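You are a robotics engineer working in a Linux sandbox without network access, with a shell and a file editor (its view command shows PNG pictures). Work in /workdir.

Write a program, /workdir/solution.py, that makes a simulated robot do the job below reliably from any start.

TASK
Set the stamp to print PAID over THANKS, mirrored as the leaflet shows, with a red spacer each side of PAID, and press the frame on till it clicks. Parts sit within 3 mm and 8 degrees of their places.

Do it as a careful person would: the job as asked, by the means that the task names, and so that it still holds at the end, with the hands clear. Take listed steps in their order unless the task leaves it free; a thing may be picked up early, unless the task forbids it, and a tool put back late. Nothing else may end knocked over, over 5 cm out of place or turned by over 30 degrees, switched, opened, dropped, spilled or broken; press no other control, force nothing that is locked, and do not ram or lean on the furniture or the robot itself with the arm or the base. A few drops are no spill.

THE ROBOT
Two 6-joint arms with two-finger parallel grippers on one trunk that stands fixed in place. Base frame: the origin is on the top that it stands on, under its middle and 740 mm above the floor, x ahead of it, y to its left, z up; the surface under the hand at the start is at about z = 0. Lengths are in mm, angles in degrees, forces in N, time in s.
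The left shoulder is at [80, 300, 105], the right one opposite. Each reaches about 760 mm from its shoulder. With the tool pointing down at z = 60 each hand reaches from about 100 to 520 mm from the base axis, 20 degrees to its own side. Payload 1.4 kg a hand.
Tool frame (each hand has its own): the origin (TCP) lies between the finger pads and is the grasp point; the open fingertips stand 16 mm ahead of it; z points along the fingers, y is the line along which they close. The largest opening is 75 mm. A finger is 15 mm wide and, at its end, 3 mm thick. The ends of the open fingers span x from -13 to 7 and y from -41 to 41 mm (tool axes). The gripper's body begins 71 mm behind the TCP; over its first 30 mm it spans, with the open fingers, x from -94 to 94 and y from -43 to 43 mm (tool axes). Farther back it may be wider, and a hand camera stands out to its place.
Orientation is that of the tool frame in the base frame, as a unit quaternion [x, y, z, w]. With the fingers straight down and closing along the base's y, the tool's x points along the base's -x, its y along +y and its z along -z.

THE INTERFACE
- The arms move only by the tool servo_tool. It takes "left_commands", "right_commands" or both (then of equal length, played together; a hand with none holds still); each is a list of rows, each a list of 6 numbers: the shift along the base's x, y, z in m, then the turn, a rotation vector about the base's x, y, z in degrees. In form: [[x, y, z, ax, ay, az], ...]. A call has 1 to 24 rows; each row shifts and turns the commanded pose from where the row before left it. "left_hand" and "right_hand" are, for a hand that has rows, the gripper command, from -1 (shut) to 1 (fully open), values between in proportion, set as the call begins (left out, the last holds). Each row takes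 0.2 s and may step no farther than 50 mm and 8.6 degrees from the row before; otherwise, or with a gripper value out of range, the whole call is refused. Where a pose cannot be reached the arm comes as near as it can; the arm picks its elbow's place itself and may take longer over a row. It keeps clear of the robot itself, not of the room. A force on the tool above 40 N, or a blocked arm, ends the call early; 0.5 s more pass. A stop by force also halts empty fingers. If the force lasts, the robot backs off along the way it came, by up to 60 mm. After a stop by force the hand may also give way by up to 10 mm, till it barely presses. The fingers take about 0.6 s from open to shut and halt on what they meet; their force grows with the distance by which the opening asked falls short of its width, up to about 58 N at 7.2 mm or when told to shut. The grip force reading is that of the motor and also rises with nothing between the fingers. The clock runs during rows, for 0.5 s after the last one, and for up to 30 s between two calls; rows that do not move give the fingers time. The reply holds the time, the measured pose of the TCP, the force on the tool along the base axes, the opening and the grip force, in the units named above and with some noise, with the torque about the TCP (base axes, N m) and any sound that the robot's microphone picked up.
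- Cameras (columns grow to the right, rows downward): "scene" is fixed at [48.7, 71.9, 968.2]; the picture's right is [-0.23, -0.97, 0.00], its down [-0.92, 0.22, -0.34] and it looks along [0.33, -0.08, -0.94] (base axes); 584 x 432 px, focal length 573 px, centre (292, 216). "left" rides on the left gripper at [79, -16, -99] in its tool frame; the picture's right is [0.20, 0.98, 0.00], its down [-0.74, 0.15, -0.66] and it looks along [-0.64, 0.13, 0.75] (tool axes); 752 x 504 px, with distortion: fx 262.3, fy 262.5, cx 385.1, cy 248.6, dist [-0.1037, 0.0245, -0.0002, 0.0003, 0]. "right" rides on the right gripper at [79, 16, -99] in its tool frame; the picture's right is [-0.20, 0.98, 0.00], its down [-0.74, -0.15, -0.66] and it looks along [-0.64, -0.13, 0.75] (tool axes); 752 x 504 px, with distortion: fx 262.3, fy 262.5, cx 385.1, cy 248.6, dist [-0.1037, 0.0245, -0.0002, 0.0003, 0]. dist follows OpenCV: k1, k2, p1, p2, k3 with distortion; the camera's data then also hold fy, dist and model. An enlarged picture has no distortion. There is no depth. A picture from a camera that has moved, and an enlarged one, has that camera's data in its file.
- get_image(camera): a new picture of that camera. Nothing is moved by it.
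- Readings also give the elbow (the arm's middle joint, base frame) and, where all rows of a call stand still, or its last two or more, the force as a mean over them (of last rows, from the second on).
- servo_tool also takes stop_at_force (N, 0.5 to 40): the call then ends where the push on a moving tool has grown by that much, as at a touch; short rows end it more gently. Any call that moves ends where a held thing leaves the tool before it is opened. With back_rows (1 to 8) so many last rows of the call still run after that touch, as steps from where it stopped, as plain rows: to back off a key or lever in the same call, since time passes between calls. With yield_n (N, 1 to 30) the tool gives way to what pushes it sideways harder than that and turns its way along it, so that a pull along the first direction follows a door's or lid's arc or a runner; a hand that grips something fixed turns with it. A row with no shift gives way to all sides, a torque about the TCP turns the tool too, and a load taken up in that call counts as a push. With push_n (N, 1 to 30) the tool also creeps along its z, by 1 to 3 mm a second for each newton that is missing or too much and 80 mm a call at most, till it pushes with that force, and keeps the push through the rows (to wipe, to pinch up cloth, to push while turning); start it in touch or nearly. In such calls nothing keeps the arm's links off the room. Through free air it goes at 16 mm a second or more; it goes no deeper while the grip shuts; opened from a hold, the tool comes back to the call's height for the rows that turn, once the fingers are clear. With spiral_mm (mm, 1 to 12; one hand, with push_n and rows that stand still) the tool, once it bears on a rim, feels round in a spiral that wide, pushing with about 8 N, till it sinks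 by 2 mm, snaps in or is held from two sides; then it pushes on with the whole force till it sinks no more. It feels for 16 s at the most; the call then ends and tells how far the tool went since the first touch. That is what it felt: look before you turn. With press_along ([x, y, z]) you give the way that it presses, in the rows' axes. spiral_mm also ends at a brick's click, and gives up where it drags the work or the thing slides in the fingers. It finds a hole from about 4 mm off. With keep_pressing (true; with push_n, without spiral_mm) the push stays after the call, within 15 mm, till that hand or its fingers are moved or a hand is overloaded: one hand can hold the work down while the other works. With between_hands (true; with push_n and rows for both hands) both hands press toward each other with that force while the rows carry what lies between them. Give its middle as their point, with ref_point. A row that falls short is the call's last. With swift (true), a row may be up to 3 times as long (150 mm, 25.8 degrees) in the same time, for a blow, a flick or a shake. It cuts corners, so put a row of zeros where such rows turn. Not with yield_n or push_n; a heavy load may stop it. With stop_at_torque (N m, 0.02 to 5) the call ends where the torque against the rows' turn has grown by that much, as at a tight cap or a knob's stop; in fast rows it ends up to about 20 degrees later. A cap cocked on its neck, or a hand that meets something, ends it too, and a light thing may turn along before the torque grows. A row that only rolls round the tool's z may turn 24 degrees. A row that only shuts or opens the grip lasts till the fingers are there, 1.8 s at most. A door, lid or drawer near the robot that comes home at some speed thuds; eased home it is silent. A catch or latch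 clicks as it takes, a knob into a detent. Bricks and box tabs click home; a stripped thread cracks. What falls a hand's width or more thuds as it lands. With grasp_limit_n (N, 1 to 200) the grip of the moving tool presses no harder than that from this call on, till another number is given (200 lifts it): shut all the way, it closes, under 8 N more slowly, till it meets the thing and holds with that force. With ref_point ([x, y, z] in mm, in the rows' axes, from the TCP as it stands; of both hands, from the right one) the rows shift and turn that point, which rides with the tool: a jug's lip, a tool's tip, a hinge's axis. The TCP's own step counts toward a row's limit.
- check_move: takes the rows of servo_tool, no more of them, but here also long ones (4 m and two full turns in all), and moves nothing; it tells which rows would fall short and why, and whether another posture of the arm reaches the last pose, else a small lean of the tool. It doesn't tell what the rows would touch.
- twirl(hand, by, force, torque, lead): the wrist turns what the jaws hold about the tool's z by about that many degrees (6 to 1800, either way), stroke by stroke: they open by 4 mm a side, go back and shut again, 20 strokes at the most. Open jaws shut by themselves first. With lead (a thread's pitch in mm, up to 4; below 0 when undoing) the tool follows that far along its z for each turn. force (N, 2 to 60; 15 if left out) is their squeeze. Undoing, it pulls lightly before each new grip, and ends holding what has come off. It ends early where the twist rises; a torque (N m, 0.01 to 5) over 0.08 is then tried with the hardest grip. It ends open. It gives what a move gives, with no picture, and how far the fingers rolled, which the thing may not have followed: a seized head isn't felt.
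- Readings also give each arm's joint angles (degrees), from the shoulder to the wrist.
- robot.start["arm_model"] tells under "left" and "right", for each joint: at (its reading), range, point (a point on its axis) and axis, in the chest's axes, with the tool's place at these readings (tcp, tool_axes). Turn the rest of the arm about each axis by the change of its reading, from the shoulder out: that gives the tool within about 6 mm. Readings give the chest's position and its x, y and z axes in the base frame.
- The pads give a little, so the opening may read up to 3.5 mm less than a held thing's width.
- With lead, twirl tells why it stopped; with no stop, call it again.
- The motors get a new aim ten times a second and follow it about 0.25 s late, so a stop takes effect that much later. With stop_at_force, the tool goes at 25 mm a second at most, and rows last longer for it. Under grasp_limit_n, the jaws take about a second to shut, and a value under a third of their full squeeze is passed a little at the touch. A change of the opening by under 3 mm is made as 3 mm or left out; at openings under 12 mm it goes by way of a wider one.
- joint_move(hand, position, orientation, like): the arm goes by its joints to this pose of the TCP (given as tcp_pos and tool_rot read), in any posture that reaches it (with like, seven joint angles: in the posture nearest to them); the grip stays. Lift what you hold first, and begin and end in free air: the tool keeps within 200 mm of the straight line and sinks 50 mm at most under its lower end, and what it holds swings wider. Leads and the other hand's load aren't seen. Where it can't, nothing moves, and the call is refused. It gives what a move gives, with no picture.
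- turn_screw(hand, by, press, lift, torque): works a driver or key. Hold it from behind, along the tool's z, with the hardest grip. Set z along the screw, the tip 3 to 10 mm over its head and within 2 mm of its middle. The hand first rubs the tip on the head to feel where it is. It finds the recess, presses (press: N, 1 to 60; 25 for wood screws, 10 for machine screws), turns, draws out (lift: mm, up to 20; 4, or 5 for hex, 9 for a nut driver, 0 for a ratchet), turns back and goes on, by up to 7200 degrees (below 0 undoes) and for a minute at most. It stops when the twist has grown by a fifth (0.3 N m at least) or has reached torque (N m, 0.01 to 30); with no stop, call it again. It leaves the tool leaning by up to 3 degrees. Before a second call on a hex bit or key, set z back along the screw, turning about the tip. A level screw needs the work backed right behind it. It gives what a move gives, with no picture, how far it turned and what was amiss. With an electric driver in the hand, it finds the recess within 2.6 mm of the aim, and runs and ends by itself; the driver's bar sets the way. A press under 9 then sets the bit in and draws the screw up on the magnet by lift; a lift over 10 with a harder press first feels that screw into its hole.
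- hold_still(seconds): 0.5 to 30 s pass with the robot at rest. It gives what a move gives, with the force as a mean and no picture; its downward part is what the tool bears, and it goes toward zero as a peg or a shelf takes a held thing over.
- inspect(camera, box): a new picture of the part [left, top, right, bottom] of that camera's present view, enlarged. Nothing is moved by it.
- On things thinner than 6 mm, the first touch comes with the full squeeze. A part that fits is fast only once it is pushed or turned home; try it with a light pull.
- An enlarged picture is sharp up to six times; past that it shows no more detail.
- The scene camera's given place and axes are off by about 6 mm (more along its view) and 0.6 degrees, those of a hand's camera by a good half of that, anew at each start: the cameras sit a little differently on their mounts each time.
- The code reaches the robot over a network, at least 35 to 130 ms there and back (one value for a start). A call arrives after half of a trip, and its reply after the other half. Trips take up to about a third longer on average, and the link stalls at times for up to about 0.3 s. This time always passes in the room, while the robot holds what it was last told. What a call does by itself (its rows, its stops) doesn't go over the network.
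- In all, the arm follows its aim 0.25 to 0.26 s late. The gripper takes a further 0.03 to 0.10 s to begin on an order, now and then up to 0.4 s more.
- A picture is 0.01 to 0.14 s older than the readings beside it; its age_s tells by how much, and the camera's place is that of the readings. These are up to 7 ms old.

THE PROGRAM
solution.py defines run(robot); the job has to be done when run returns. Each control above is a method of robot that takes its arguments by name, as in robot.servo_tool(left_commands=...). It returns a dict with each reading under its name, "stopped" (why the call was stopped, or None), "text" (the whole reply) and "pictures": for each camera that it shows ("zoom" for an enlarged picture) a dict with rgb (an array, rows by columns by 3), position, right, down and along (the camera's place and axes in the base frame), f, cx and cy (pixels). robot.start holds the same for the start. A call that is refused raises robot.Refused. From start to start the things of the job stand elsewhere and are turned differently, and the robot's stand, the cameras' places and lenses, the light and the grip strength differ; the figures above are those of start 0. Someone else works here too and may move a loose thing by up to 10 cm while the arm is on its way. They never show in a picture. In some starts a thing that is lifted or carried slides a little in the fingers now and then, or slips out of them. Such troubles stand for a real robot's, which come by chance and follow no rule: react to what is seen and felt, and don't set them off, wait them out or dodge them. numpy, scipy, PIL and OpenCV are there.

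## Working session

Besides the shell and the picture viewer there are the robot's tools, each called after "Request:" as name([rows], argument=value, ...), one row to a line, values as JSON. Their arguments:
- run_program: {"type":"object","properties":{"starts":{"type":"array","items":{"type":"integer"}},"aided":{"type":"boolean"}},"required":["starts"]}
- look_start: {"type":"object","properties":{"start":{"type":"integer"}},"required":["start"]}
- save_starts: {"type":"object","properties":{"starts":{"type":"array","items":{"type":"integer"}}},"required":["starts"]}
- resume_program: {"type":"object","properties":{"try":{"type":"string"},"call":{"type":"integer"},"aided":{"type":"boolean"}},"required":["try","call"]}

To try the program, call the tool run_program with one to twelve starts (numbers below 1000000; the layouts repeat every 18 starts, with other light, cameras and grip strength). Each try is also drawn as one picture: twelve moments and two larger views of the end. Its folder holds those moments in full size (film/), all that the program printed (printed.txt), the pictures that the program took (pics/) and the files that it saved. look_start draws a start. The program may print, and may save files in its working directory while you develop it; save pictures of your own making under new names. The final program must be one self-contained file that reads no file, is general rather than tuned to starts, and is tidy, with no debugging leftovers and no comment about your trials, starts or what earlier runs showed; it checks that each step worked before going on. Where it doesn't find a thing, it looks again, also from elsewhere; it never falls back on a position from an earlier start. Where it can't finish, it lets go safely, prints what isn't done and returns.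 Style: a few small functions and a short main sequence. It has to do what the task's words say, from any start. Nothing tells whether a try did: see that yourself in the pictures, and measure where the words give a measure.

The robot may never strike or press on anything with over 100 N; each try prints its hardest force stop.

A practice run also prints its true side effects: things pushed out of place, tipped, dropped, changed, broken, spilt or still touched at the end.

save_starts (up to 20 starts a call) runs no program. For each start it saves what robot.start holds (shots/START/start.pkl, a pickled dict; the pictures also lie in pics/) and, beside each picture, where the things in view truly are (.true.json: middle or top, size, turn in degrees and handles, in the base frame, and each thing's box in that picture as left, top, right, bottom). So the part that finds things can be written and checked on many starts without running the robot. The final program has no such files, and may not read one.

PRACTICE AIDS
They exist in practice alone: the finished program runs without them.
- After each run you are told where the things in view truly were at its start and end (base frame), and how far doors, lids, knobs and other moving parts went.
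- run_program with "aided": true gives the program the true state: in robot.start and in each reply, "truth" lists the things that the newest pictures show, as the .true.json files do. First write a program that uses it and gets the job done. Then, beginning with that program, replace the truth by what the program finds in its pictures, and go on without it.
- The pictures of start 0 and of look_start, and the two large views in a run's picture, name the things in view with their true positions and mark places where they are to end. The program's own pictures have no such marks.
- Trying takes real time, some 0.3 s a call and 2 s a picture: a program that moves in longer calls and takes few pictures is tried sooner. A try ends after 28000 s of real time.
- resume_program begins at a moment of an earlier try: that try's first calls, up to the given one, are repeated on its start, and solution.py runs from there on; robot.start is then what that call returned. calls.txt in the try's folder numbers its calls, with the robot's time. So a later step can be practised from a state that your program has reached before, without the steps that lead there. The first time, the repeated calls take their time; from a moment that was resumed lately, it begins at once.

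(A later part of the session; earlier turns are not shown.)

Request:
run_program(starts=[0,1,2,5,7,9,12,13,14,17], aided=true)

```text
start 0: the program ran to its end; ended at 26 s after 33 calls; force stops 0; side effects: none; picture: runs/007_start0/film.png
truly, at the start (base frame, mm): stamp mount middle [336.0, 84.0, 18.0], turned -28.0 degrees; blank spacer middle [388.0, 0.0, 7.0], turned -9.0 degrees; letter p block middle [489.0, 3.0, 7.0], turned -168.0 degrees; letter a block middle [477.0, -249.0, 21.0], turned -79.0 degrees; letter i block middle [263.0, -268.0, 21.0], turned 28.0 degrees; letter d block middle [88.0, -117.0, 13.0], turned 53.0 degrees; blank spacer middle [484.0, -65.0, 19.0], turned 79.0 degrees; letter t block middle [111.0, -45.0, 13.0], turned 151.0 degrees; letter h block middle [408.0, -270.0, 21.0], turned 86.0 degrees; letter a block middle [389.0, -59.0, 21.0], turned 76.0 degrees; letter n block middle [314.0, -183.0, 21.0], turned -108.0 degrees; letter k block middle [341.0, -99.0, 21.0], turned 35.0 degrees; letter s block middle [162.0, -233.0, 13.0], turned 100.0 degrees; type frame middle [454.0, -128.0, 13.0], turned 1.0 degrees; letter l block middle [365.0, -178.0, 21.0], turned 176.0 degrees; type board middle [370.0, -150.0, 4.0], turned -90.0 degrees
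truly, at the end (base frame, mm): stamp mount middle [336.0, 84.0, 18.0], turned -28.0 degrees; blank spacer middle [388.0, 0.0, 7.0], turned -9.0 degrees; letter p block middle [489.0, 3.0, 7.0], turned -168.0 degrees; letter a block middle [477.0, -249.0, 21.0], turned -79.0 degrees; letter i block middle [263.0, -268.0, 21.0], turned 28.0 degrees; letter d block middle [88.0, -117.0, 13.0], turned 53.0 degrees; blank spacer middle [484.0, -65.0, 19.0], turned 79.0 degrees; letter t block middle [111.0, -45.0, 13.0], turned 151.0 degrees; letter h block middle [408.0, -270.0, 21.0], turned 86.0 degrees; letter a block middle [389.0, -59.0, 21.0], turned 76.0 degrees; letter n block middle [314.0, -183.0, 21.0], turned -108.0 degrees; letter k block middle [341.0, -99.0, 21.0], turned 35.0 degrees; letter s block middle [162.0, -233.0, 13.0], turned 100.0 degrees; type frame middle [454.0, -128.0, 13.0], turned 1.0 degrees; letter e block middle [310.0, -122.0, 21.0], turned -91.0 degrees; letter l block middle [365.0, -178.0, 21.0], turned 176.0 degrees
left [290. 300. 120.] [ 0.4 -0.7  0.4] None
left [296. 190. 120.] [-1.8 -0.  -0.7] None
left [300.  60. 120.] [0.6 1.3 1.6] None
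left [149. 110. 120.] [0.3 0.7 0. ] None
left [248. 368. 120.] [ 1.2 -1.  -1.4] None
right [ 500. -300.  120.] [ 0.1  0.7 -0.2] None
right [ 462. -121.  120.] [ 1.3 -0.7  0.8] None
right [366.  17. 120.] [-1.4  0.2 -1. ] None
right [143.   9. 120.] [ 0.1 -0.4  0.6] None
right [266. -55. 120.] [-1.3 -2.   0.6] None
right [ 357. -180.  120.] [-0.2  1.9  0.7] None
right [ 379. -328.  120.] [ 0.8 -0.1  0.7] None
right [ 214. -228.  120.] [0.2 1.8 0. ] None
right [ 118. -140.  120.] [ 0.4 -1.   0.6] None
right [  16. -136.  120.] [ 0.3 -0.6 -2.1] None

start 1: the program ran to its end; ended at 26 s after 33 calls; force stops 0; side effects: none; picture: runs/007_start1/film.png
truly, at the start (base frame, mm): stamp mount middle [294.0, 54.0, 18.0], turned 47.0 degrees; blank spacer middle [322.0, -129.0, 19.0], turned 22.0 degrees; letter p block middle [413.0, -215.0, 21.0], turned 19.0 degrees; letter a block middle [360.0, -175.0, 21.0], turned -105.0 degrees; letter i block middle [241.0, -120.0, 21.0], turned -38.0 degrees; letter d block middle [283.0, -210.0, 21.0], turned 134.0 degrees; blank spacer middle [488.0, -97.0, 19.0], turned -72.0 degrees; letter t block middle [281.0, -353.0, 7.0], turned 172.0 degrees; letter h block middle [378.0, -321.0, 21.0], turned -179.0 degrees; letter a block middle [425.0, -326.0, 21.0], turned -176.0 degrees; letter n block middle [347.0, -52.0, 7.0], turned 64.0 degrees; letter k block middle [455.0, -121.0, 21.0], turned -56.0 degrees; letter s block middle [134.0, -217.0, 13.0], turned -6.0 degrees; type frame middle [498.0, -290.0, 13.0], turned 120.0 degrees; letter l block middle [360.0, -231.0, 21.0], turned 177.0 degrees; type board middle [365.0, -203.0, 4.0], turned -89.0 degrees
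truly, at the end (base frame, mm): stamp mount middle [294.0, 54.0, 18.0], turned 47.0 degrees; blank spacer middle [322.0, -129.0, 19.0], turned 22.0 degrees; letter p block middle [413.0, -215.0, 21.0], turned 19.0 degrees; letter a block middle [360.0, -175.0, 21.0], turned -105.0 degrees; letter i block middle [241.0, -120.0, 21.0], turned -38.0 degrees; letter d block middle [283.0, -210.0, 21.0], turned 134.0 degrees; blank spacer middle [488.0, -97.0, 19.0], turned -72.0 degrees; letter t block middle [281.0, -353.0, 7.0], turned 172.0 degrees; letter h block middle [378.0, -321.0, 21.0], turned -179.0 degrees; letter a block middle [425.0, -326.0, 21.0], turned -176.0 degrees; letter n block middle [347.0, -52.0, 7.0], turned 64.0 degrees; letter k block middle [455.0, -121.0, 21.0], turned -56.0 degrees; letter s block middle [134.0, -217.0, 13.0], turned -6.0 degrees; type frame middle [498.0, -290.0, 13.0], turned 120.0 degrees; letter e block middle [304.0, -177.0, 21.0], turned -90.0 degrees; letter l block middle [360.0, -231.0, 21.0], turned 177.0 degrees
left [290. 300. 120.] [ 1.3 -0.4 -0.8] None
left [296. 190. 120.] [-2.2  1.2  0.7] None
left [300.  60. 120.] [ 0.1 -0.3  0.5] None
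left [149. 110. 120.] [ 2.3 -0.6 -0.8] None
left [248. 368. 120.] [-1.1  0.3 -0.1] None
right [ 500. -300.  120.] [-1.   1.1  3. ] None
right [ 462. -121.  120.] [-0.1 -0.4 -4.3] None
right [366.  17. 120.] [ 0.6  0.1 -0.2] None
right [143.   9. 120.] [ 0.8 -0.7 -0.3] None
right [266. -55. 120.] [-1.4  2.2 -1.3] None
right [ 357. -180.  120.] [ 1.9 -1.6  1.5] None
right [ 379. -328.  120.] [-2.1 -0.6  1.1] None
right [ 214. -228.  120.] [2.8 1.5 0.4] None
right [ 118. -140.  120.] [-3.4 -3.4  0.1] None
right [  16. -136.  120.] [14.1  1.7 -0.7] stopped in row 5 (right hand): the arm was blocked (forearm on the robot's body); the commanded pose is now the measured one

start 2: the program ran to its end; ended at 27 s after 33 calls; force stops 0; side effects: none; picture: runs/007_start2/film.png
truly, at the start (base frame, mm): stamp mount middle [293.0, 79.0, 18.0], turned 55.0 degrees; blank spacer middle [419.0, -58.0, 19.0], turned -141.0 degrees; letter p block middle [426.0, -201.0, 21.0], turned 59.0 degrees; letter a block middle [416.0, -141.0, 21.0], turned -171.0 degrees; letter i block middle [165.0, -36.0, 13.0], turned 45.0 degrees; letter d block middle [153.0, -272.0, 13.0], turned -146.0 degrees; blank spacer middle [346.0, -295.0, 7.0], turned -110.0 degrees; letter t block middle [302.0, -198.0, 21.0], turned -62.0 degrees; letter h block middle [364.0, -220.0, 21.0], turned -12.0 degrees; letter a block middle [198.0, -27.0, 7.0], turned 171.0 degrees; letter n block middle [547.0, -270.0, 8.0], turned -93.0 degrees; letter k block middle [310.0, -234.0, 21.0], turned -83.0 degrees; type frame middle [506.0, -166.0, 13.0], turned 175.0 degrees; letter l block middle [365.0, -178.0, 21.0], turned 176.0 degrees; type board middle [370.0, -150.0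, 4.0], turned -90.0 degrees; letter e block middle [310.0, -122.0, 21.0], turned -91.0 degrees
truly, at the end (base frame, mm): stamp mount middle [293.0, 79.0, 18.0], turned 55.0 degrees; blank spacer middle [419.0, -58.0, 19.0], turned -141.0 degrees; letter p block middle [426.0, -201.0, 21.0], turned 59.0 degrees; letter a block middle [416.0, -141.0, 21.0], turned -171.0 degrees; letter i block middle [165.0, -36.0, 13.0], turned 45.0 degrees; letter d block middle [153.0, -272.0, 13.0], turned -146.0 degrees; blank spacer middle [346.0, -295.0, 7.0], turned -110.0 degrees; letter t block middle [302.0, -198.0, 21.0], turned -62.0 degrees; letter h block middle [364.0, -220.0, 21.0], turned -12.0 degrees; letter a block middle [198.0, -27.0, 7.0], turned 171.0 degrees; letter n block middle [547.0, -270.0, 8.0], turned -93.0 degrees; letter k block middle [310.0, -234.0, 21.0], turned -83.0 degrees; letter s block middle [301.0, -37.0, 21.0], turned 64.0 degrees; type frame middle [506.0, -166.0, 13.0], turned 175.0 degrees; letter e block middle [310.0, -122.0, 21.0], turned -91.0 degrees; letter l block middle [365.0, -178.0, 21.0], turned 176.0 degrees
left [290. 300. 120.] [ 1.9  1.2 -1.1] None
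left [296. 190. 120.] [-2.2  0.1 -0.8] None
left [300.  60. 120.] [1.6 0.2 2. ] None
left [149. 110. 120.] [ 1.1 -1.4 -0.7] None
left [248. 368. 120.] [-1.4 -0.1  3.3] None
right [ 500. -300.  120.] [-2.6  2.   1.5] None
right [ 462. -121.  120.] [ 2.4 -0.6  0.6] None
right [366.  17. 120.] [ 0.5 -3.5 -4.3] None
right [143.   9. 120.] [ 1.5 -1.1  1. ] None
right [266. -55. 120.] [0.  3.6 0.9] None
right [ 357. -180.  120.] [-0.8  1.7  1.6] None
right [ 379. -328.  120.] [-0.5  1.1 -0.3] None
right [ 214. -228.  120.] [-1.5 -4.4 -1. ] None
right [ 118. -140.  120.] [ 2.6  0.3 -1.4] None
right [  16. -136.  120.] [ 1.4  2.5 -1.8] None

start 5: the program ran to its end; ended at 26 s after 33 calls; force stops 0; side effects: none; picture: runs/007_start5/film.png
truly, at the start (base frame, mm): stamp mount middle [199.0, 235.0, 18.0], turned -32.0 degrees; blank spacer middle [380.0, -137.0, 11.0], turned 153.0 degrees; letter p block middle [162.0, -77.0, 21.0], turned 118.0 degrees; letter a block middle [197.0, -197.0, 8.0], turned -8.0 degrees; letter d block middle [73.0, -58.0, 21.0], turned -21.0 degrees; blank spacer middle [209.0, 69.0, 19.0], turned -177.0 degrees; letter t block middle [87.0, 51.0, 21.0], turned 56.0 degrees; letter h block middle [309.0, -164.0, 21.0], turned 159.0 degrees; letter a block middle [168.0, 68.0, 21.0], turned -175.0 degrees; letter n block middle [266.0, 98.0, 8.0], turned 0.0 degrees; letter k block middle [340.0, -95.0, 21.0], turned 35.0 degrees; letter s block middle [85.0, 16.0, 21.0], turned -13.0 degrees; type frame middle [327.0, -14.0, 13.0], turned 92.0 degrees; stamp leaflet middle [482.0, 212.0, 133.0], turned -90.0 degrees; letter l block middle [215.0, -78.0, 21.0], turned 176.0 degrees; type board middle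 [220.0, -50.0, 4.0], turned -90.0 degrees
truly, at the end (base frame, mm): stamp mount middle [199.0, 235.0, 18.0], turned -32.0 degrees; blank spacer middle [380.0, -137.0, 11.0], turned 153.0 degrees; letter p block middle [162.0, -77.0, 21.0], turned 118.0 degrees; letter a block middle [197.0, -197.0, 8.0], turned -8.0 degrees; letter i block middle [-87.0, 45.0, 13.0], turned 82.0 degrees; letter d block middle [73.0, -58.0, 21.0], turned -21.0 degrees; blank spacer middle [209.0, 69.0, 19.0], turned -177.0 degrees; letter t block middle [87.0, 51.0, 21.0], turned 56.0 degrees; letter h block middle [309.0, -164.0, 21.0], turned 159.0 degrees; letter a block middle [168.0, 68.0, 21.0], turned -175.0 degrees; letter n block middle [266.0, 98.0, 8.0], turned 0.0 degrees; letter k block middle [340.0, -95.0, 21.0], turned 35.0 degrees; letter s block middle [85.0, 16.0, 21.0], turned -13.0 degrees; type frame middle [327.0, -14.0, 13.0], turned 92.0 degrees; letter e block middle [160.0, -22.0, 21.0], turned -91.0 degrees; letter l block middle [215.0, -78.0, 21.0], turned 176.0 degrees
left [290. 300. 120.] [ 0.4 -2.9  0.5] None
left [296. 190. 120.] [-1.   2.1 -0.3] None
left [300.  60. 120.] [ 0.8  2.1 -0.1] None
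left [149. 110. 120.] [-0.3 -0.9 -1.4] None
left [248. 368. 120.] [1.1 0.4 1.4] None
right [ 500. -300.  120.] [-20.8   0.5   5. ] None
right [ 462. -121.  120.] [  12.9 -166.9    7.4] stopped in row 3 (right hand): the arm was blocked; the commanded pose is now the measured one
right [366.  17. 120.] [ 4.2 -0.9 -1.7] None
right [143.   9. 120.] [ 2.7  4.5 -2.4] None
right [266. -55. 120.] [-1.4  0.3 -0.6] None
right [ 357. -180.  120.] [ 1.3 -0.9  1.1] None
right [ 379. -328.  120.] [-2.   0.7  0.2] None
right [ 214. -228.  120.] [-0.3 -2.6  1.9] None
right [ 118. -140.  120.] [-0.   1.8  0.5] None
right [  16. -136.  120.] [-0.1  2.4 -0.1] None

start 7: the program ran to its end; ended at 27 s after 33 calls; force stops 0; side effects: none; picture: runs/007_start7/film.png
truly, at the start (base frame, mm): stamp mount middle [267.0, 72.0, 18.0], turned 92.0 degrees; blank spacer middle [418.0, -139.0, 19.0], turned -92.0 degrees; letter p block middle [474.0, -269.0, 21.0], turned 27.0 degrees; letter a block middle [347.0, -297.0, 7.0], turned 175.0 degrees; letter d block middle [202.0, -145.0, 7.0], turned -97.0 degrees; blank spacer middle [433.0, -74.0, 19.0], turned 142.0 degrees; letter t block middle [160.0, -49.0, 13.0], turned 32.0 degrees; letter h block middle [514.0, -228.0, 21.0], turned 167.0 degrees; letter a block middle [471.0, -63.0, 21.0], turned 78.0 degrees; letter n block middle [422.0, -240.0, 21.0], turned -95.0 degrees; letter k block middle [420.0, -298.0, 8.0], turned -170.0 degrees; letter s block middle [273.0, -204.0, 21.0], turned 107.0 degrees; type frame middle [485.0, -150.0, 13.0], turned -90.0 degrees; stamp leaflet middle [544.0, 224.0, 133.0], turned -107.0 degrees; letter l block middle [365.0, -178.0, 21.0], turned 176.0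 degrees; type board middle [370.0, -150.0, 4.0], turned -90.0 degrees
truly, at the end (base frame, mm): stamp mount middle [267.0, 72.0, 18.0], turned 92.0 degrees; blank spacer middle [418.0, -139.0, 19.0], turned -92.0 degrees; letter a block middle [347.0, -297.0, 7.0], turned 175.0 degrees; letter i block middle [245.0, -293.0, 7.0], turned -23.0 degrees; letter d block middle [202.0, -145.0, 7.0], turned -97.0 degrees; blank spacer middle [433.0, -74.0, 19.0], turned 142.0 degrees; letter t block middle [160.0, -49.0, 13.0], turned 32.0 degrees; letter a block middle [471.0, -63.0, 21.0], turned 78.0 degrees; letter k block middle [420.0, -298.0, 8.0], turned -170.0 degrees; letter s block middle [273.0, -204.0, 21.0], turned 107.0 degrees; type frame middle [485.0, -150.0, 13.0], turned -90.0 degrees; letter e block middle [310.0, -122.0, 21.0], turned -91.0 degrees; stamp leaflet middle [544.0, 224.0, 133.0], turned -107.0 degrees; letter l block middle [365.0, -178.0, 21.0], turned 176.0 degrees; type board middle [370.0, -150.0, 4.0], turned -90.0 degrees
left [290. 300. 120.] [ 1.5 -1.2 -0.6] None
left [296. 190. 120.] [-0.5 -0.   0.7] None
left [300.  60. 120.] [ 0.4  2.  -1.3] None
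left [149. 110. 120.] [ 1.2 -1.8  1.7] None
left [248. 368. 120.] [-1.6 -0.   0. ] None
right [ 500. -300.  120.] [-1.9  1.  -1.5] None
right [ 462. -121.  120.] [7.9 3.7 3.4] None
right [366.  17. 120.] [-4.3 -4.1 -3.3] None
right [143.   9. 120.] [-1.4 -0.9  1. ] None
right [266. -55. 120.] [0.7 0.3 2.2] None
right [ 357. -180.  120.] [-1.  -1.4 -1.1] None
right [ 379. -328.  120.] [0.3 1.3 0.4] None
right [ 214. -228.  120.] [ 1.8 -1.6  0.5] None
right [ 118. -140.  120.] [-1.2  2.6 -1.4] None
right [  16. -136.  120.] [ 0.2 -1.   0.5] None

start 9: the program ran to its end; ended at 29 s after 33 calls; force stops 0; side effects: none; picture: runs/007_start9/film.png
truly, at the start (base frame, mm): stamp mount middle [285.0, 198.0, 18.0], turned 58.0 degrees; blank spacer middle [302.0, -17.0, 19.0], turned 77.0 degrees; letter p block middle [452.0, -138.0, 21.0], turned -35.0 degrees; letter a block middle [268.0, -129.0, 21.0], turned -99.0 degrees; letter i block middle [80.0, 30.0, 13.0], turned -42.0 degrees; letter d block middle [138.0, -51.0, 13.0], turned -135.0 degrees; blank spacer middle [269.0, 62.0, 19.0], turned -34.0 degrees; letter t block middle [174.0, 55.0, 21.0], turned -75.0 degrees; letter h block middle [402.0, -171.0, 21.0], turned -53.0 degrees; letter a block middle [355.0, -164.0, 21.0], turned 33.0 degrees; letter n block middle [430.0, 61.0, 21.0], turned -165.0 degrees; letter k block middle [287.0, -169.0, 21.0], turned -14.0 degrees; letter s block middle [33.0, -160.0, 13.0], turned 42.0 degrees; type frame middle [435.0, -50.0, 13.0], turned -90.0 degrees; stamp leaflet middle [570.0, 220.0, 133.0], turned -90.0 degrees; letter l block middle [315.0, -78.0, 21.0], turned 176.0 degrees
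truly, at the end (base frame, mm): stamp mount middle [285.0, 198.0, 18.0], turned 58.0 degrees; blank spacer middle [302.0, -17.0, 19.0], turned 77.0 degrees; letter p block middle [452.0, -138.0, 21.0], turned -35.0 degrees; letter a block middle [268.0, -129.0, 21.0], turned -99.0 degrees; letter i block middle [80.0, 30.0, 13.0], turned -42.0 degrees; letter d block middle [138.0, -51.0, 13.0], turned -135.0 degrees; blank spacer middle [269.0, 62.0, 19.0], turned -34.0 degrees; letter t block middle [174.0, 55.0, 21.0], turned -75.0 degrees; letter h block middle [402.0, -171.0, 21.0], turned -53.0 degrees; letter a block middle [355.0, -164.0, 21.0], turned 33.0 degrees; letter n block middle [430.0, 61.0, 21.0], turned -165.0 degrees; letter k block middle [287.0, -169.0, 21.0], turned -14.0 degrees; letter s block middle [33.0, -160.0, 13.0], turned 42.0 degrees; type frame middle [435.0, -50.0, 13.0], turned -90.0 degrees; letter e block middle [260.0, -22.0, 21.0], turned -91.0 degrees; letter l block middle [315.0, -78.0, 21.0], turned 176.0 degrees
left [290. 300. 120.] [-0.8 -0.9 -0.2] None
left [296. 190. 120.] [ 0.3 -0.6  0.4] None
left [300.  60. 120.] [0.3 0.1 0.7] None
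left [149. 110. 120.] [ 0.8  0.4 -0.9] None
left [248. 368. 120.] [1.  0.1 0.2] None
right [ 500. -300.  120.] [-0.1  2.1  1.4] None
right [ 462. -121.  120.] [ 0.3 -2.9 -3.7] None
right [366.  17. 120.] [ 0.9 -0.4  4.9] None
right [143.   9. 120.] [ 0.5 -0.2 -3. ] None
right [266. -55. 120.] [-1.5 -0.4 -0.9] None
right [ 357. -180.  120.] [0.3 0.4 2.6] None
right [ 379. -328.  120.] [ 0.2 -0.   0.5] None
right [ 214. -228.  120.] [ 0.6 -0.4 -1.3] None
right [ 118. -140.  120.] [-0.4 -0.  -0.8] None
right [  16. -136.  120.] [ 0.2 -0.3  0. ] None

start 12: the program ran to its end; ended at 27 s after 33 calls; force stops 0; side effects: none; picture: runs/007_start12/film.png
truly, at the start (base frame, mm): stamp mount middle [268.0, 209.0, 18.0], turned -77.0 degrees; blank spacer middle [414.0, -95.0, 19.0], turned 155.0 degrees; letter p block middle [431.0, 17.0, 21.0], turned 139.0 degrees; letter a block middle [334.0, -125.0, 21.0], turned -134.0 degrees; blank spacer middle [543.0, -70.0, 7.0], turned -7.0 degrees; letter t block middle [232.0, -91.0, 21.0], turned 76.0 degrees; letter h block middle [345.0, 43.0, 8.0], turned 5.0 degrees; letter a block middle [426.0, -182.0, 21.0], turned 80.0 degrees; letter n block middle [314.0, -6.0, 21.0], turned 37.0 degrees; letter k block middle [485.0, -34.0, 21.0], turned 111.0 degrees; letter s block middle [289.0, -245.0, 13.0], turned 154.0 degrees; type frame middle [515.0, -169.0, 13.0], turned 154.0 degrees; letter l block middle [365.0, -128.0, 21.0], turned 176.0 degrees; type board middle [370.0, -100.0, 4.0], turned -90.0 degrees; stamp leaflet middle [620.0, 170.0, 133.0], turned -90.0 degrees; letter e block middle [310.0, -72.0, 21.0], turned -91.0 degrees
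truly, at the end (base frame, mm): stamp mount middle [268.0, 209.0, 18.0], turned -77.0 degrees; blank spacer middle [414.0, -95.0, 19.0], turned 155.0 degrees; letter p block middle [431.0, 17.0, 21.0], turned 139.0 degrees; letter a block middle [334.0, -125.0, 21.0], turned -134.0 degrees; letter i block middle [181.0, -19.0, 13.0], turned -120.0 degrees; letter d block middle [232.0, -18.0, 21.0], turned -173.0 degrees; blank spacer middle [543.0, -70.0, 7.0], turned -7.0 degrees; letter t block middle [232.0, -91.0, 21.0], turned 76.0 degrees; letter h block middle [345.0, 43.0, 8.0], turned 5.0 degrees; letter a block middle [426.0, -182.0, 21.0], turned 80.0 degrees; letter n block middle [314.0, -6.0, 21.0], turned 37.0 degrees; letter k block middle [485.0, -34.0, 21.0], turned 111.0 degrees; letter s block middle [289.0, -245.0, 13.0], turned 154.0 degrees; type frame middle [515.0, -169.0, 13.0], turned 154.0 degrees; letter e block middle [310.0, -72.0, 21.0], turned -91.0 degrees; letter l block middle [365.0, -128.0, 21.0], turned 176.0 degrees
left [290. 300. 120.] [ 0.8 -1.3 -1.1] None
left [296. 190. 120.] [-2.3  2.5  1.3] None
left [300.  60. 120.] [ 0.8 -1.3  1.2] None
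left [149. 110. 120.] [ 0.5  1.6 -0.2] None
left [248. 368. 120.] [-0.4  0.8 -0.1] None
right [ 500. -300.  120.] [-2.6  1.3  0.6] None
right [ 462. -121.  120.] [ 2.5 -1.7  0. ] None
right [366.  17. 120.] [0.5 1.  2.8] None
right [143.   9. 120.] [-0.3 -0.4 -3.1] None
right [266. -55. 120.] [-0.7 -1.5 -2.9] None
right [ 357. -180.  120.] [0.8 2.  0.6] None
right [ 379. -328.  120.] [-0.1  0.1  1.4] None
right [ 214. -228.  120.] [ 1.  -0.9  0.7] None
right [ 118. -140.  120.] [-2.4 -1.8  0.3] None
right [  16. -136.  120.] [ 4.8 -1.3  0.3] None

start 13: the program ran to its end; ended at 28 s after 33 calls; force stops 0; side effects: none; picture: runs/007_start13/film.png
truly, at the start (base frame, mm): stamp mount middle [311.0, 120.0, 18.0], turned 174.0 degrees; blank spacer middle [443.0, -1.0, 19.0], turned -18.0 degrees; letter p block middle [343.0, -69.0, 21.0], turned -153.0 degrees; letter a block middle [457.0, -67.0, 21.0], turned -154.0 degrees; letter i block middle [259.0, -251.0, 8.0], turned 30.0 degrees; letter d block middle [283.0, -249.0, 13.0], turned 141.0 degrees; blank spacer middle [329.0, -110.0, 19.0], turned -106.0 degrees; letter t block middle [201.0, -59.0, 7.0], turned -102.0 degrees; letter h block middle [332.0, -235.0, 13.0], turned 79.0 degrees; letter a block middle [413.0, -89.0, 21.0], turned -180.0 degrees; letter n block middle [365.0, -184.0, 21.0], turned -174.0 degrees; letter k block middle [416.0, -199.0, 21.0], turned -17.0 degrees; letter s block middle [80.0, -50.0, 13.0], turned -88.0 degrees; type frame middle [500.0, -179.0, 13.0], turned 11.0 degrees; letter l block middle [365.0, -128.0, 21.0], turned 176.0 degrees; type board middle [370.0, -100.0, 4.0], turned -90.0 degrees
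truly, at the end (base frame, mm): stamp mount middle [311.0, 120.0, 18.0], turned 174.0 degrees; blank spacer middle [443.0, -1.0, 19.0], turned -18.0 degrees; letter p block middle [343.0, -69.0, 21.0], turned -153.0 degrees; letter a block middle [457.0, -67.0, 21.0], turned -154.0 degrees; letter i block middle [259.0, -251.0, 8.0], turned 30.0 degrees; letter d block middle [283.0, -249.0, 13.0], turned 141.0 degrees; blank spacer middle [329.0, -110.0, 19.0], turned -106.0 degrees; letter t block middle [201.0, -59.0, 7.0], turned -102.0 degrees; letter h block middle [332.0, -235.0, 13.0], turned 79.0 degrees; letter a block middle [413.0, -89.0, 21.0], turned -180.0 degrees; letter n block middle [365.0, -184.0, 21.0], turned -174.0 degrees; letter k block middle [416.0, -199.0, 21.0], turned -17.0 degrees; letter s block middle [80.0, -50.0, 13.0], turned -88.0 degrees; type frame middle [500.0, -179.0, 13.0], turned 11.0 degrees; letter e block middle [310.0, -72.0, 21.0], turned -91.0 degrees; letter l block middle [365.0, -128.0, 21.0], turned 176.0 degrees
left [290. 300. 120.] [ 1.  -1.5  0. ] None
left [296. 190. 120.] [-0.9  1.9 -2. ] None
left [300.  60. 120.] [-1.4 -0.8  0.5] None
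left [149. 110. 120.] [-0.9  1.6  0.9] None
left [248. 368. 120.] [ 2.  -0.1  0.5] None
right [ 500. -300.  120.] [0.3 1.6 0.7] None
right [ 462. -121.  120.] [-1.  -1.6 -2.7] None
right [366.  17. 120.] [ 3.2  1.  -0.2] None
right [143.   9. 120.] [-2.6  0.   1.9] None
right [266. -55. 120.] [-2.3 -4.2 -3. ] None
right [ 357. -180.  120.] [ 4.1  0.2 -0.1] None
right [ 379. -328.  120.] [-3.2  1.4 -1.4] None
right [ 214. -228.  120.] [1.7 3.7 3.2] None
right [ 118. -140.  120.] [-0.1 -3.6  3.3] None
right [  16. -136.  120.] [ 8.5  1.2 -0.5] None

start 14: the program ran to its end; ended at 26 s after 33 calls; force stops 0; side effects: none; picture: runs/007_start14/film.png
truly, at the start (base frame, mm): stamp mount middle [208.0, 153.0, 18.0], turned 149.0 degrees; blank spacer middle [322.0, -192.0, 19.0], turned -159.0 degrees; letter p block middle [425.0, 52.0, 7.0], turned -164.0 degrees; letter a block middle [283.0, -221.0, 21.0], turned -100.0 degrees; letter i block middle [116.0, -187.0, 13.0], turned 136.0 degrees; letter d block middle [184.0, -166.0, 21.0], turned 76.0 degrees; blank spacer middle [281.0, -126.0, 19.0], turned 109.0 degrees; letter t block middle [129.0, -67.0, 13.0], turned 87.0 degrees; letter h block middle [338.0, -64.0, 21.0], turned -75.0 degrees; letter a block middle [376.0, -221.0, 21.0], turned 111.0 degrees; letter n block middle [446.0, -191.0, 21.0], turned 29.0 degrees; letter k block middle [411.0, -243.0, 7.0], turned -14.0 degrees; letter s block middle [79.0, -69.0, 13.0], turned 1.0 degrees; type frame middle [408.0, -71.0, 13.0], turned -67.0 degrees; stamp leaflet middle [580.0, 193.0, 133.0], turned -89.0 degrees; letter l block middle [315.0, -128.0, 21.0], turned 176.0 degrees
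truly, at the end (base frame, mm): stamp mount middle [208.0, 153.0, 18.0], turned 149.0 degrees; blank spacer middle [322.0, -192.0, 19.0], turned -159.0 degrees; letter p block middle [425.0, 52.0, 7.0], turned -164.0 degrees; letter a block middle [283.0, -221.0, 21.0], turned -100.0 degrees; letter i block middle [116.0, -187.0, 13.0], turned 136.0 degrees; letter d block middle [184.0, -166.0, 21.0], turned 76.0 degrees; blank spacer middle [281.0, -126.0, 19.0], turned 109.0 degrees; letter t block middle [129.0, -67.0, 13.0], turned 87.0 degrees; letter h block middle [338.0, -64.0, 21.0], turned -75.0 degrees; letter a block middle [376.0, -221.0, 21.0], turned 111.0 degrees; letter n block middle [446.0, -191.0, 21.0], turned 29.0 degrees; letter k block middle [411.0, -243.0, 7.0], turned -14.0 degrees; letter s block middle [79.0, -69.0, 13.0], turned 1.0 degrees; type frame middle [408.0, -71.0, 13.0], turned -67.0 degrees; letter e block middle [260.0, -72.0, 21.0], turned -91.0 degrees; letter l block middle [315.0, -128.0, 21.0], turned 176.0 degrees
left [290. 300. 120.] [ 2.3 -0.3 -1.5] None
left [296. 190. 120.] [-1.9  0.9  2.4] None
left [300.  60. 120.] [-0.1 -0.6 -2. ] None
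left [149. 110. 120.] [ 2.6 -2.2  1.1] None
left [248. 368. 120.] [-2.1  3.6  1.8] None
right [ 500. -300.  120.] [-1.6  2.2  1.5] None
right [ 462. -121.  120.] [ 0.8 -2.8 -1.2] None
right [366.  17. 120.] [1.3 3.5 2.7] None
right [143.   9. 120.] [-0.1 -0.6 -5.8] None
right [266. -55. 120.] [ 0.8 -0.7  1.5] None
right [ 357. -180.  120.] [-0.9  1.  -0.3] None
right [ 379. -328.  120.] [ 2.  -1.3  5.4] None
right [ 214. -228.  120.] [ 0.2 -0.  -1.8] None
right [ 118. -140.  120.] [-0.1 -4.1 -1.5] None
right [  16. -136.  120.] [3.4 1.5 1.5] None

start 17: the program ran to its end; ended at 25 s after 33 calls; force stops 0; side effects: none; picture: runs/007_start17/film.png
truly, at the start (base frame, mm): stamp mount middle [348.0, 37.0, 18.0], turned 5.0 degrees; blank spacer middle [396.0, -309.0, 19.0], turned 48.0 degrees; letter p block middle [433.0, -121.0, 21.0], turned -135.0 degrees; letter a block middle [497.0, -107.0, 21.0], turned 54.0 degrees; letter i block middle [285.0, -135.0, 21.0], turned -45.0 degrees; letter d block middle [120.0, -172.0, 13.0], turned 105.0 degrees; blank spacer middle [340.0, -54.0, 7.0], turned 7.0 degrees; letter t block middle [44.0, -113.0, 13.0], turned -37.0 degrees; letter h block middle [453.0, -76.0, 21.0], turned 106.0 degrees; letter a block middle [511.0, -324.0, 21.0], turned -22.0 degrees; letter n block middle [365.0, -98.0, 21.0], turned 53.0 degrees; letter k block middle [452.0, -344.0, 7.0], turned 22.0 degrees; letter s block middle [224.0, -86.0, 21.0], turned 119.0 degrees; type frame middle [513.0, -224.0, 13.0], turned 65.0 degrees; letter l block middle [365.0, -228.0, 21.0], turned 176.0 degrees; type board middle [370.0, -200.0, 4.0], turned -90.0 degrees
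truly, at the end (base frame, mm): stamp mount middle [348.0, 37.0, 18.0], turned 5.0 degrees; blank spacer middle [396.0, -309.0, 19.0], turned 48.0 degrees; letter p block middle [433.0, -121.0, 21.0], turned -135.0 degrees; letter a block middle [497.0, -107.0, 21.0], turned 54.0 degrees; letter i block middle [285.0, -135.0, 21.0], turned -45.0 degrees; letter d block middle [120.0, -172.0, 13.0], turned 105.0 degrees; blank spacer middle [340.0, -54.0, 7.0], turned 7.0 degrees; letter t block middle [44.0, -113.0, 13.0], turned -37.0 degrees; letter h block middle [453.0, -76.0, 21.0], turned 106.0 degrees; letter a block middle [511.0, -324.0, 21.0], turned -22.0 degrees; letter n block middle [365.0, -98.0, 21.0], turned 53.0 degrees; letter k block middle [452.0, -344.0, 7.0], turned 22.0 degrees; letter s block middle [224.0, -86.0, 21.0], turned 119.0 degrees; type frame middle [513.0, -224.0, 13.0], turned 65.0 degrees; letter e block middle [310.0, -172.0, 21.0], turned -91.0 degrees; letter l block middle [365.0, -228.0, 21.0], turned 176.0 degrees
left [290. 300. 120.] [ 1.5 -1.9 -0.8] None
left [296. 190. 120.] [-2.   3.5 -0.5] None
left [300.  60. 120.] [ 0.8 -1.1  0.6] None
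left [149. 110. 120.] [ 2.2 -2.1 -0.3] None
left [248. 368. 120.] [-0.7  0.2 -0.3] None
right [ 500. -300.  120.] [-1.1  0.9  1.6] None
right [ 462. -121.  120.] [ 1.6 -1.9 -0.6] None
right [366.  17. 120.] [ 0.1 -0.   0.6] None
right [143.   9. 120.] [-1.2  0.5 -3.4] None
right [266. -55. 120.] [ 1.8  1.  -1.6] None
right [ 357. -180.  120.] [2.  0.1 1.2] None
right [ 379. -328.  120.] [-1.9 -1.  -0.4] None
right [ 214. -228.  120.] [ 2.5 -0.2  0.6] None
right [ 118. -140.  120.] [-2.8 -2.3 -0.1] None
right [  16. -136.  120.] [ 7.1  0.1 -1. ] None
```

```bash
cd /workdir; ls; ls exp runs; cat exp/base.py; cat exp/kin0.py; cat solution.py
```

```text
exp
mont.py
pics
runs
shots
solution.py
start0
exp:
an1.py
an2.py
an3.py
base.py
kin0.py
rect1.py
vis0.py

runs:
002_start0
003_start4
004_start0
004_start10
005_start10
006_start1
007_start0
007_start1
007_start12
007_start13
007_start14
007_start17
007_start2
007_start5
007_start7
007_start9
import numpy as np, pickle, cv2
from scipy.spatial.transform import Rotation as Rot
D=Rot.from_quat([0,1,0,0])
def ori(yaw,pitch=0,roll=0):
    return Rot.from_euler('z',yaw,degrees=True)*Rot.from_euler('y',pitch,degrees=True)*Rot.from_euler('x',roll,degrees=True)*D
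LOG=[]
class Bot:
    def __init__(s,robot):
        s.r=robot; s.st=robot.start
        s.cmd={h:(np.array(s.st[h+'_tcp_pos']),Rot.from_quat(s.st[h+'_tool_rot'])) for h in('left','right')}
        s.log('start',robot.start)
    def log(s,kind,r,**kw):
        e={k:v for k,v in r.items() if k not in('pictures',)}
        e['pics']={c:{k:(cv2.imencode('.png',v[...,::-1])[1] if k=='rgb' else v) for k,v in p.items()} for c,p in r.get('pictures',{}).items()}
        e['kind']=kind; e['state']={k:v for k,v in s.st.items() if k not in('pictures','truth','arm_model','text')}; e.update(kw); LOG.append(e)
    def servo(s,hand,rows,**kw):
        r=s.r.servo_tool(**{hand+'_commands':[[float(x) for x in row] for row in rows]},**kw); s.st=r; s.log('servo',r,hand=hand,rows=rows); return r
    def go(s,hand,p,R=None,grip=None,step=30,frm='read',**kw):
        p0=np.array(s.st[hand+'_tcp_pos']); R0=Rot.from_quat(s.st[hand+'_tool_rot'])
        d=np.array(p)-p0
        rv=np.zeros(3) if R is None else (R*R0.inv()).as_rotvec(degrees=True)
        n=int(max(1,np.ceil(np.linalg.norm(d)/step),np.ceil(np.linalg.norm(rv)/8)))
        rows=[list(d/n/1000)+list(rv/n)]*n
        while rows:
            if grip is not None: kw[hand+'_hand']=grip
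            r=s.servo(hand,rows[:24],**kw); rows=rows[24:]
        return r
    def img(s,cam,**kw):
        r=s.r.get_image(camera=cam); s.log('img',r,cam=cam,**kw); return r
    def zoom(s,cam,box,**kw):
        r=s.r.inspect(camera=cam,box=[int(x) for x in box]); s.log('zoom',r,cam=cam,**kw); return r
    def save(s):
        pickle.dump(LOG,open('log.pkl','wb'))
import numpy as np, cv2
def pose(p=(0,0,0),R=np.eye(3)):
    T=np.eye(4);T[:3,:3]=R;T[:3,3]=p;return T
def rot(v): return cv2.Rodrigues(np.radians(np.array(v,float)))[0]
def rv(R): return np.degrees(cv2.Rodrigues(np.array(R[:3,:3]))[0][:,0])
DOWN=np.diag([-1.,1,-1])
def tool(p,yaw,lean=0,side=0): return pose(p,rot([0,0,yaw])@rot([0,lean,0])@rot([side,0,0])@DOWN)
class Kin:
    def __init__(s,start,hand):
        m=start['arm_model'][hand]; s.idx=[i for i,a in enumerate(m['axis']) if any(a)]
        ch=pose(start['chest position'],np.array(start['chest axes']).T)
        s.ax=np.array(m['axis'])[s.idx]@ch[:3,:3].T; s.ax/=np.linalg.norm(s.ax,axis=1,keepdims=True)
        s.pt=np.array(m['point'])[s.idx]@ch[:3,:3].T+ch[:3,3]; s.q0=np.array(m['at'])[s.idx]; s.lim=np.array(m['range'])[s.idx]
        s.T0=ch@pose(m['tcp'],rot(rv(np.array(m['tool_axes']).T)))
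    def fk(s,q,jac=False):
        T=np.eye(4);A=[];P=[]
        for a,p,d in zip(s.ax,s.pt,q-s.q0):
            A.append(T[:3,:3]@a);P.append(T[:3,:3]@p+T[:3,3]); R=rot(a*d); T=T@pose(p-R@p,R)
        T=T@s.T0
        if not jac: return T
        A=np.array(A); return T,np.vstack([np.radians(np.cross(A,T[:3,3]-np.array(P))).T,A.T])
    def ik(s,G,margin=3):
        w=G[:3,3]-44*G[:3,0]-165*G[:3,2]-s.pt[0]; az=np.degrees(np.arctan2(w[1],w[0])); yaw=np.degrees(np.arctan2(-G[0,1],G[1,1])); sg=s.ax[0,2]
        q=np.array([sg*az,15,90,70,90,-sg*((yaw-az+180)%360-180)])
        for i in range(15):
            T,J=s.fk(q,True); e=np.r_[G[:3,3]-T[:3,3],rv(G[:3,:3]@T[:3,:3].T)]
            if abs(e).max()<.05: break
            d=np.linalg.solve(J.T@J+1e-3*np.eye(6),J.T@e); q=q+d*min(1,25/abs(d).max())
        else: return None,-99
        return q,min((q-s.lim[:,0]).min(),(s.lim[:,1]-q).min())
if __name__=='__main__':
    import pickle,json
    np.set_printoptions(suppress=True,precision=1,linewidth=200)
    st=pickle.load(open('shots/0/start.pkl','rb'))
    for hand,y0 in(('right',-300),('left',300)):
      k=Kin(st,hand)
      print(k.ik(tool([300,y0+50,50],40)))
    k=Kin(st,'right')
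    for lean in(0,-10,-20):
      for z in(20,40,60,80,100,130,160,200):
        out=[]
        for yaw in(0,45,70,90,110):
            ok=[r for r in range(40,640,10) if k.ik(pose([60+r,-300,z],rot([0,lean,0])@tool([0,0,0],yaw)[:3,:3]))[1]>2]
            out.append((min(ok),max(ok)) if ok else None)
        print(lean,z,out)
    for s in range(18):
        for c in('left','scene','right'):
            for t in json.load(open(f'shots/{s}/pics/000_{c}.true.json'))['things']:
                if 'leaf' in t['name']: print(s,t)
import numpy as np, pickle, cv2
from scipy.spatial.transform import Rotation as Rot
D=Rot.from_quat([0,1,0,0])
def ori(yaw,pitch=0,roll=0):
    return Rot.from_euler('z',yaw,degrees=True)*Rot.from_euler('y',pitch,degrees=True)*Rot.from_euler('x',roll,degrees=True)*D
LOG=[]
class Bot:
    def __init__(s,robot):
        s.r=robot; s.st=robot.start
        s.cmd={h:(np.array(s.st[h+'_tcp_pos']),Rot.from_quat(s.st[h+'_tool_rot'])) for h in('left','right')}
        s.log('start',robot.start)
    def log(s,kind,r,**kw):
        e={k:v for k,v in r.items() if k not in('pictures',)}
        e['pics']={c:{k:(cv2.imencode('.png',v[...,::-1])[1] if k=='rgb' else v) for k,v in p.items()} for c,p in r.get('pictures',{}).items()}
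        e['kind']=kind; e['state']={k:v for k,v in s.st.items() if k not in('pictures','truth','arm_model','text')}; e.update(kw); LOG.append(e)
    def servo(s,hand,rows,**kw):
        r=s.r.servo_tool(**{hand+'_commands':[[float(x) for x in row] for row in rows]},**kw); s.st=r; s.log('servo',r,hand=hand,rows=rows); return r
    def go(s,hand,p,R=None,grip=None,step=30,frm='read',**kw):
        p0=np.array(s.st[hand+'_tcp_pos']); R0=Rot.from_quat(s.st[hand+'_tool_rot'])
        d=np.array(p)-p0
        rv=np.zeros(3) if R is None else (R*R0.inv()).as_rotvec(degrees=True)
        n=int(max(1,np.ceil(np.linalg.norm(d)/step),np.ceil(np.linalg.norm(rv)/8)))
        rows=[list(d/n/1000)+list(rv/n)]*n
        while rows:
            if grip is not None: kw[hand+'_hand']=grip
            r=s.servo(hand,rows[:24],**kw); rows=rows[24:]
        return r
    def img(s,cam,**kw):
        r=s.r.get_image(camera=cam); s.log('img',r,cam=cam,**kw); return r
    def zoom(s,cam,box,**kw):
        r=s.r.inspect(camera=cam,box=[int(x) for x in box]); s.log('zoom',r,cam=cam,**kw); return r
    def save(s):
        pickle.dump(LOG,open('log.pkl','wb'))
import numpy as np, cv2
def pose(p=(0,0,0),R=np.eye(3)):
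    T=np.eye(4);T[:3,:3]=R;T[:3,3]=p;return T
def rot(v): return cv2.Rodrigues(np.radians(np.array(v,float)))[0]
def rv(R): return np.degrees(cv2.Rodrigues(np.array(R[:3,:3]))[0][:,0])
DOWN=np.diag([-1.,1,-1])
def tool(p,yaw,lean=0,side=0): return pose(p,rot([0,0,yaw])@rot([0,lean,0])@rot([side,0,0])@DOWN)
class Kin:
    def __init__(s,start,hand):
        m=start['arm_model'][hand]; s.idx=[i for i,a in enumerate(m['axis']) if any(a)]
        ch=pose(start['chest position'],np.array(start['chest axes']).T)
        s.ax=np.array(m['axis'])[s.idx]@ch[:3,:3].T; s.ax/=np.linalg.norm(s.ax,axis=1,keepdims=True)
        s.pt=np.array(m['point'])[s.idx]@ch[:3,:3].T+ch[:3,3]; s.q0=np.array(m['at'])[s.idx]; s.lim=np.array(m['range'])[s.idx]
        s.T0=ch@pose(m['tcp'],rot(rv(np.array(m['tool_axes']).T)))
    def fk(s,q,jac=False):
        T=np.eye(4);A=[];P=[]
        for a,p,d in zip(s.ax,s.pt,q-s.q0):
            A.append(T[:3,:3]@a);P.append(T[:3,:3]@p+T[:3,3]); R=rot(a*d); T=T@pose(p-R@p,R)
        T=T@s.T0
        if not jac: return T
        A=np.array(A); return T,np.vstack([np.radians(np.cross(A,T[:3,3]-np.array(P))).T,A.T])
    def ik(s,G,margin=3):
        w=G[:3,3]-44*G[:3,0]-165*G[:3,2]-s.pt[0]; az=np.degrees(np.arctan2(w[1],w[0])); yaw=np.degrees(np.arctan2(-G[0,1],G[1,1])); sg=s.ax[0,2]
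        q=np.array([sg*az,15,90,70,90,-sg*((yaw-az+180)%360-180)])
        for i in range(15):
            T,J=s.fk(q,True); e=np.r_[G[:3,3]-T[:3,3],rv(G[:3,:3]@T[:3,:3].T)]
            if abs(e).max()<.05: break
            d=np.linalg.solve(J.T@J+1e-3*np.eye(6),J.T@e); q=q+d*min(1,25/abs(d).max())
        else: return None,-99
        return q,min((q-s.lim[:,0]).min(),(s.lim[:,1]-q).min())
def jmove(b,k,hand,G,grip=None):
    q0=np.array(b.st[hand+'_joint angles'])[k.idx]; q1,m=k.ik(G)
    if m<0: print('unreach',hand,G[:3,3]); return False
    for n in range(1,80):
        Ts=[k.fk(q0+(q1-q0)*t) for t in np.linspace(0,1,n+1)]
        rows=np.array([np.r_[(B[:3,3]-A[:3,3])/1000,rv(B[:3,:3]@A[:3,:3].T)] for A,B in zip(Ts,Ts[1:])])
        if np.linalg.norm(rows[:,:3],axis=1).max()<.04 and np.linalg.norm(rows[:,3:],axis=1).max()<8: break
    for i in range(0,n,24): b.servo(hand,rows[i:i+24].tolist())
    print(hand,np.round(G[:3,3]),np.round(b.st[hand+'_tcp_pos']-G[:3,3],1),b.st['stopped'])
    return True
def polar(hand,r,az,z,lean=0,roll=0):
    y0=300 if hand=='left' else -300
    return pose([60+r*np.cos(np.radians(az)),y0+r*np.sin(np.radians(az)),z],rot([0,0,az])@rot([0,lean,0])@rot([0,0,roll])@DOWN)
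def run(robot):
    b=Bot(robot); K={h:Kin(robot.start,h) for h in('left','right')}
    for r,az,lean in((230,0,0),(260,-25,0),(340,-45,0),(210,-65,0)):
        jmove(b,K['left'],'left',polar('left',r,az,120,lean)); b.img('left'); b.zoom('left',[190,0,566,252])
    jmove(b,K['left'],'left',polar('left',200,20,120))
    for r,az,lean in((440,0,-10),(440,24,-10),(440,46,-10),(320,75,0),(320,50,0),(320,22,0),(320,-5,0),(170,25,0),(170,70,0),(170,105,0)):
        jmove(b,K['right'],'right',polar('right',r,az,120,lean)); b.zoom('right',[190,0,566,252])
    b.save()
```

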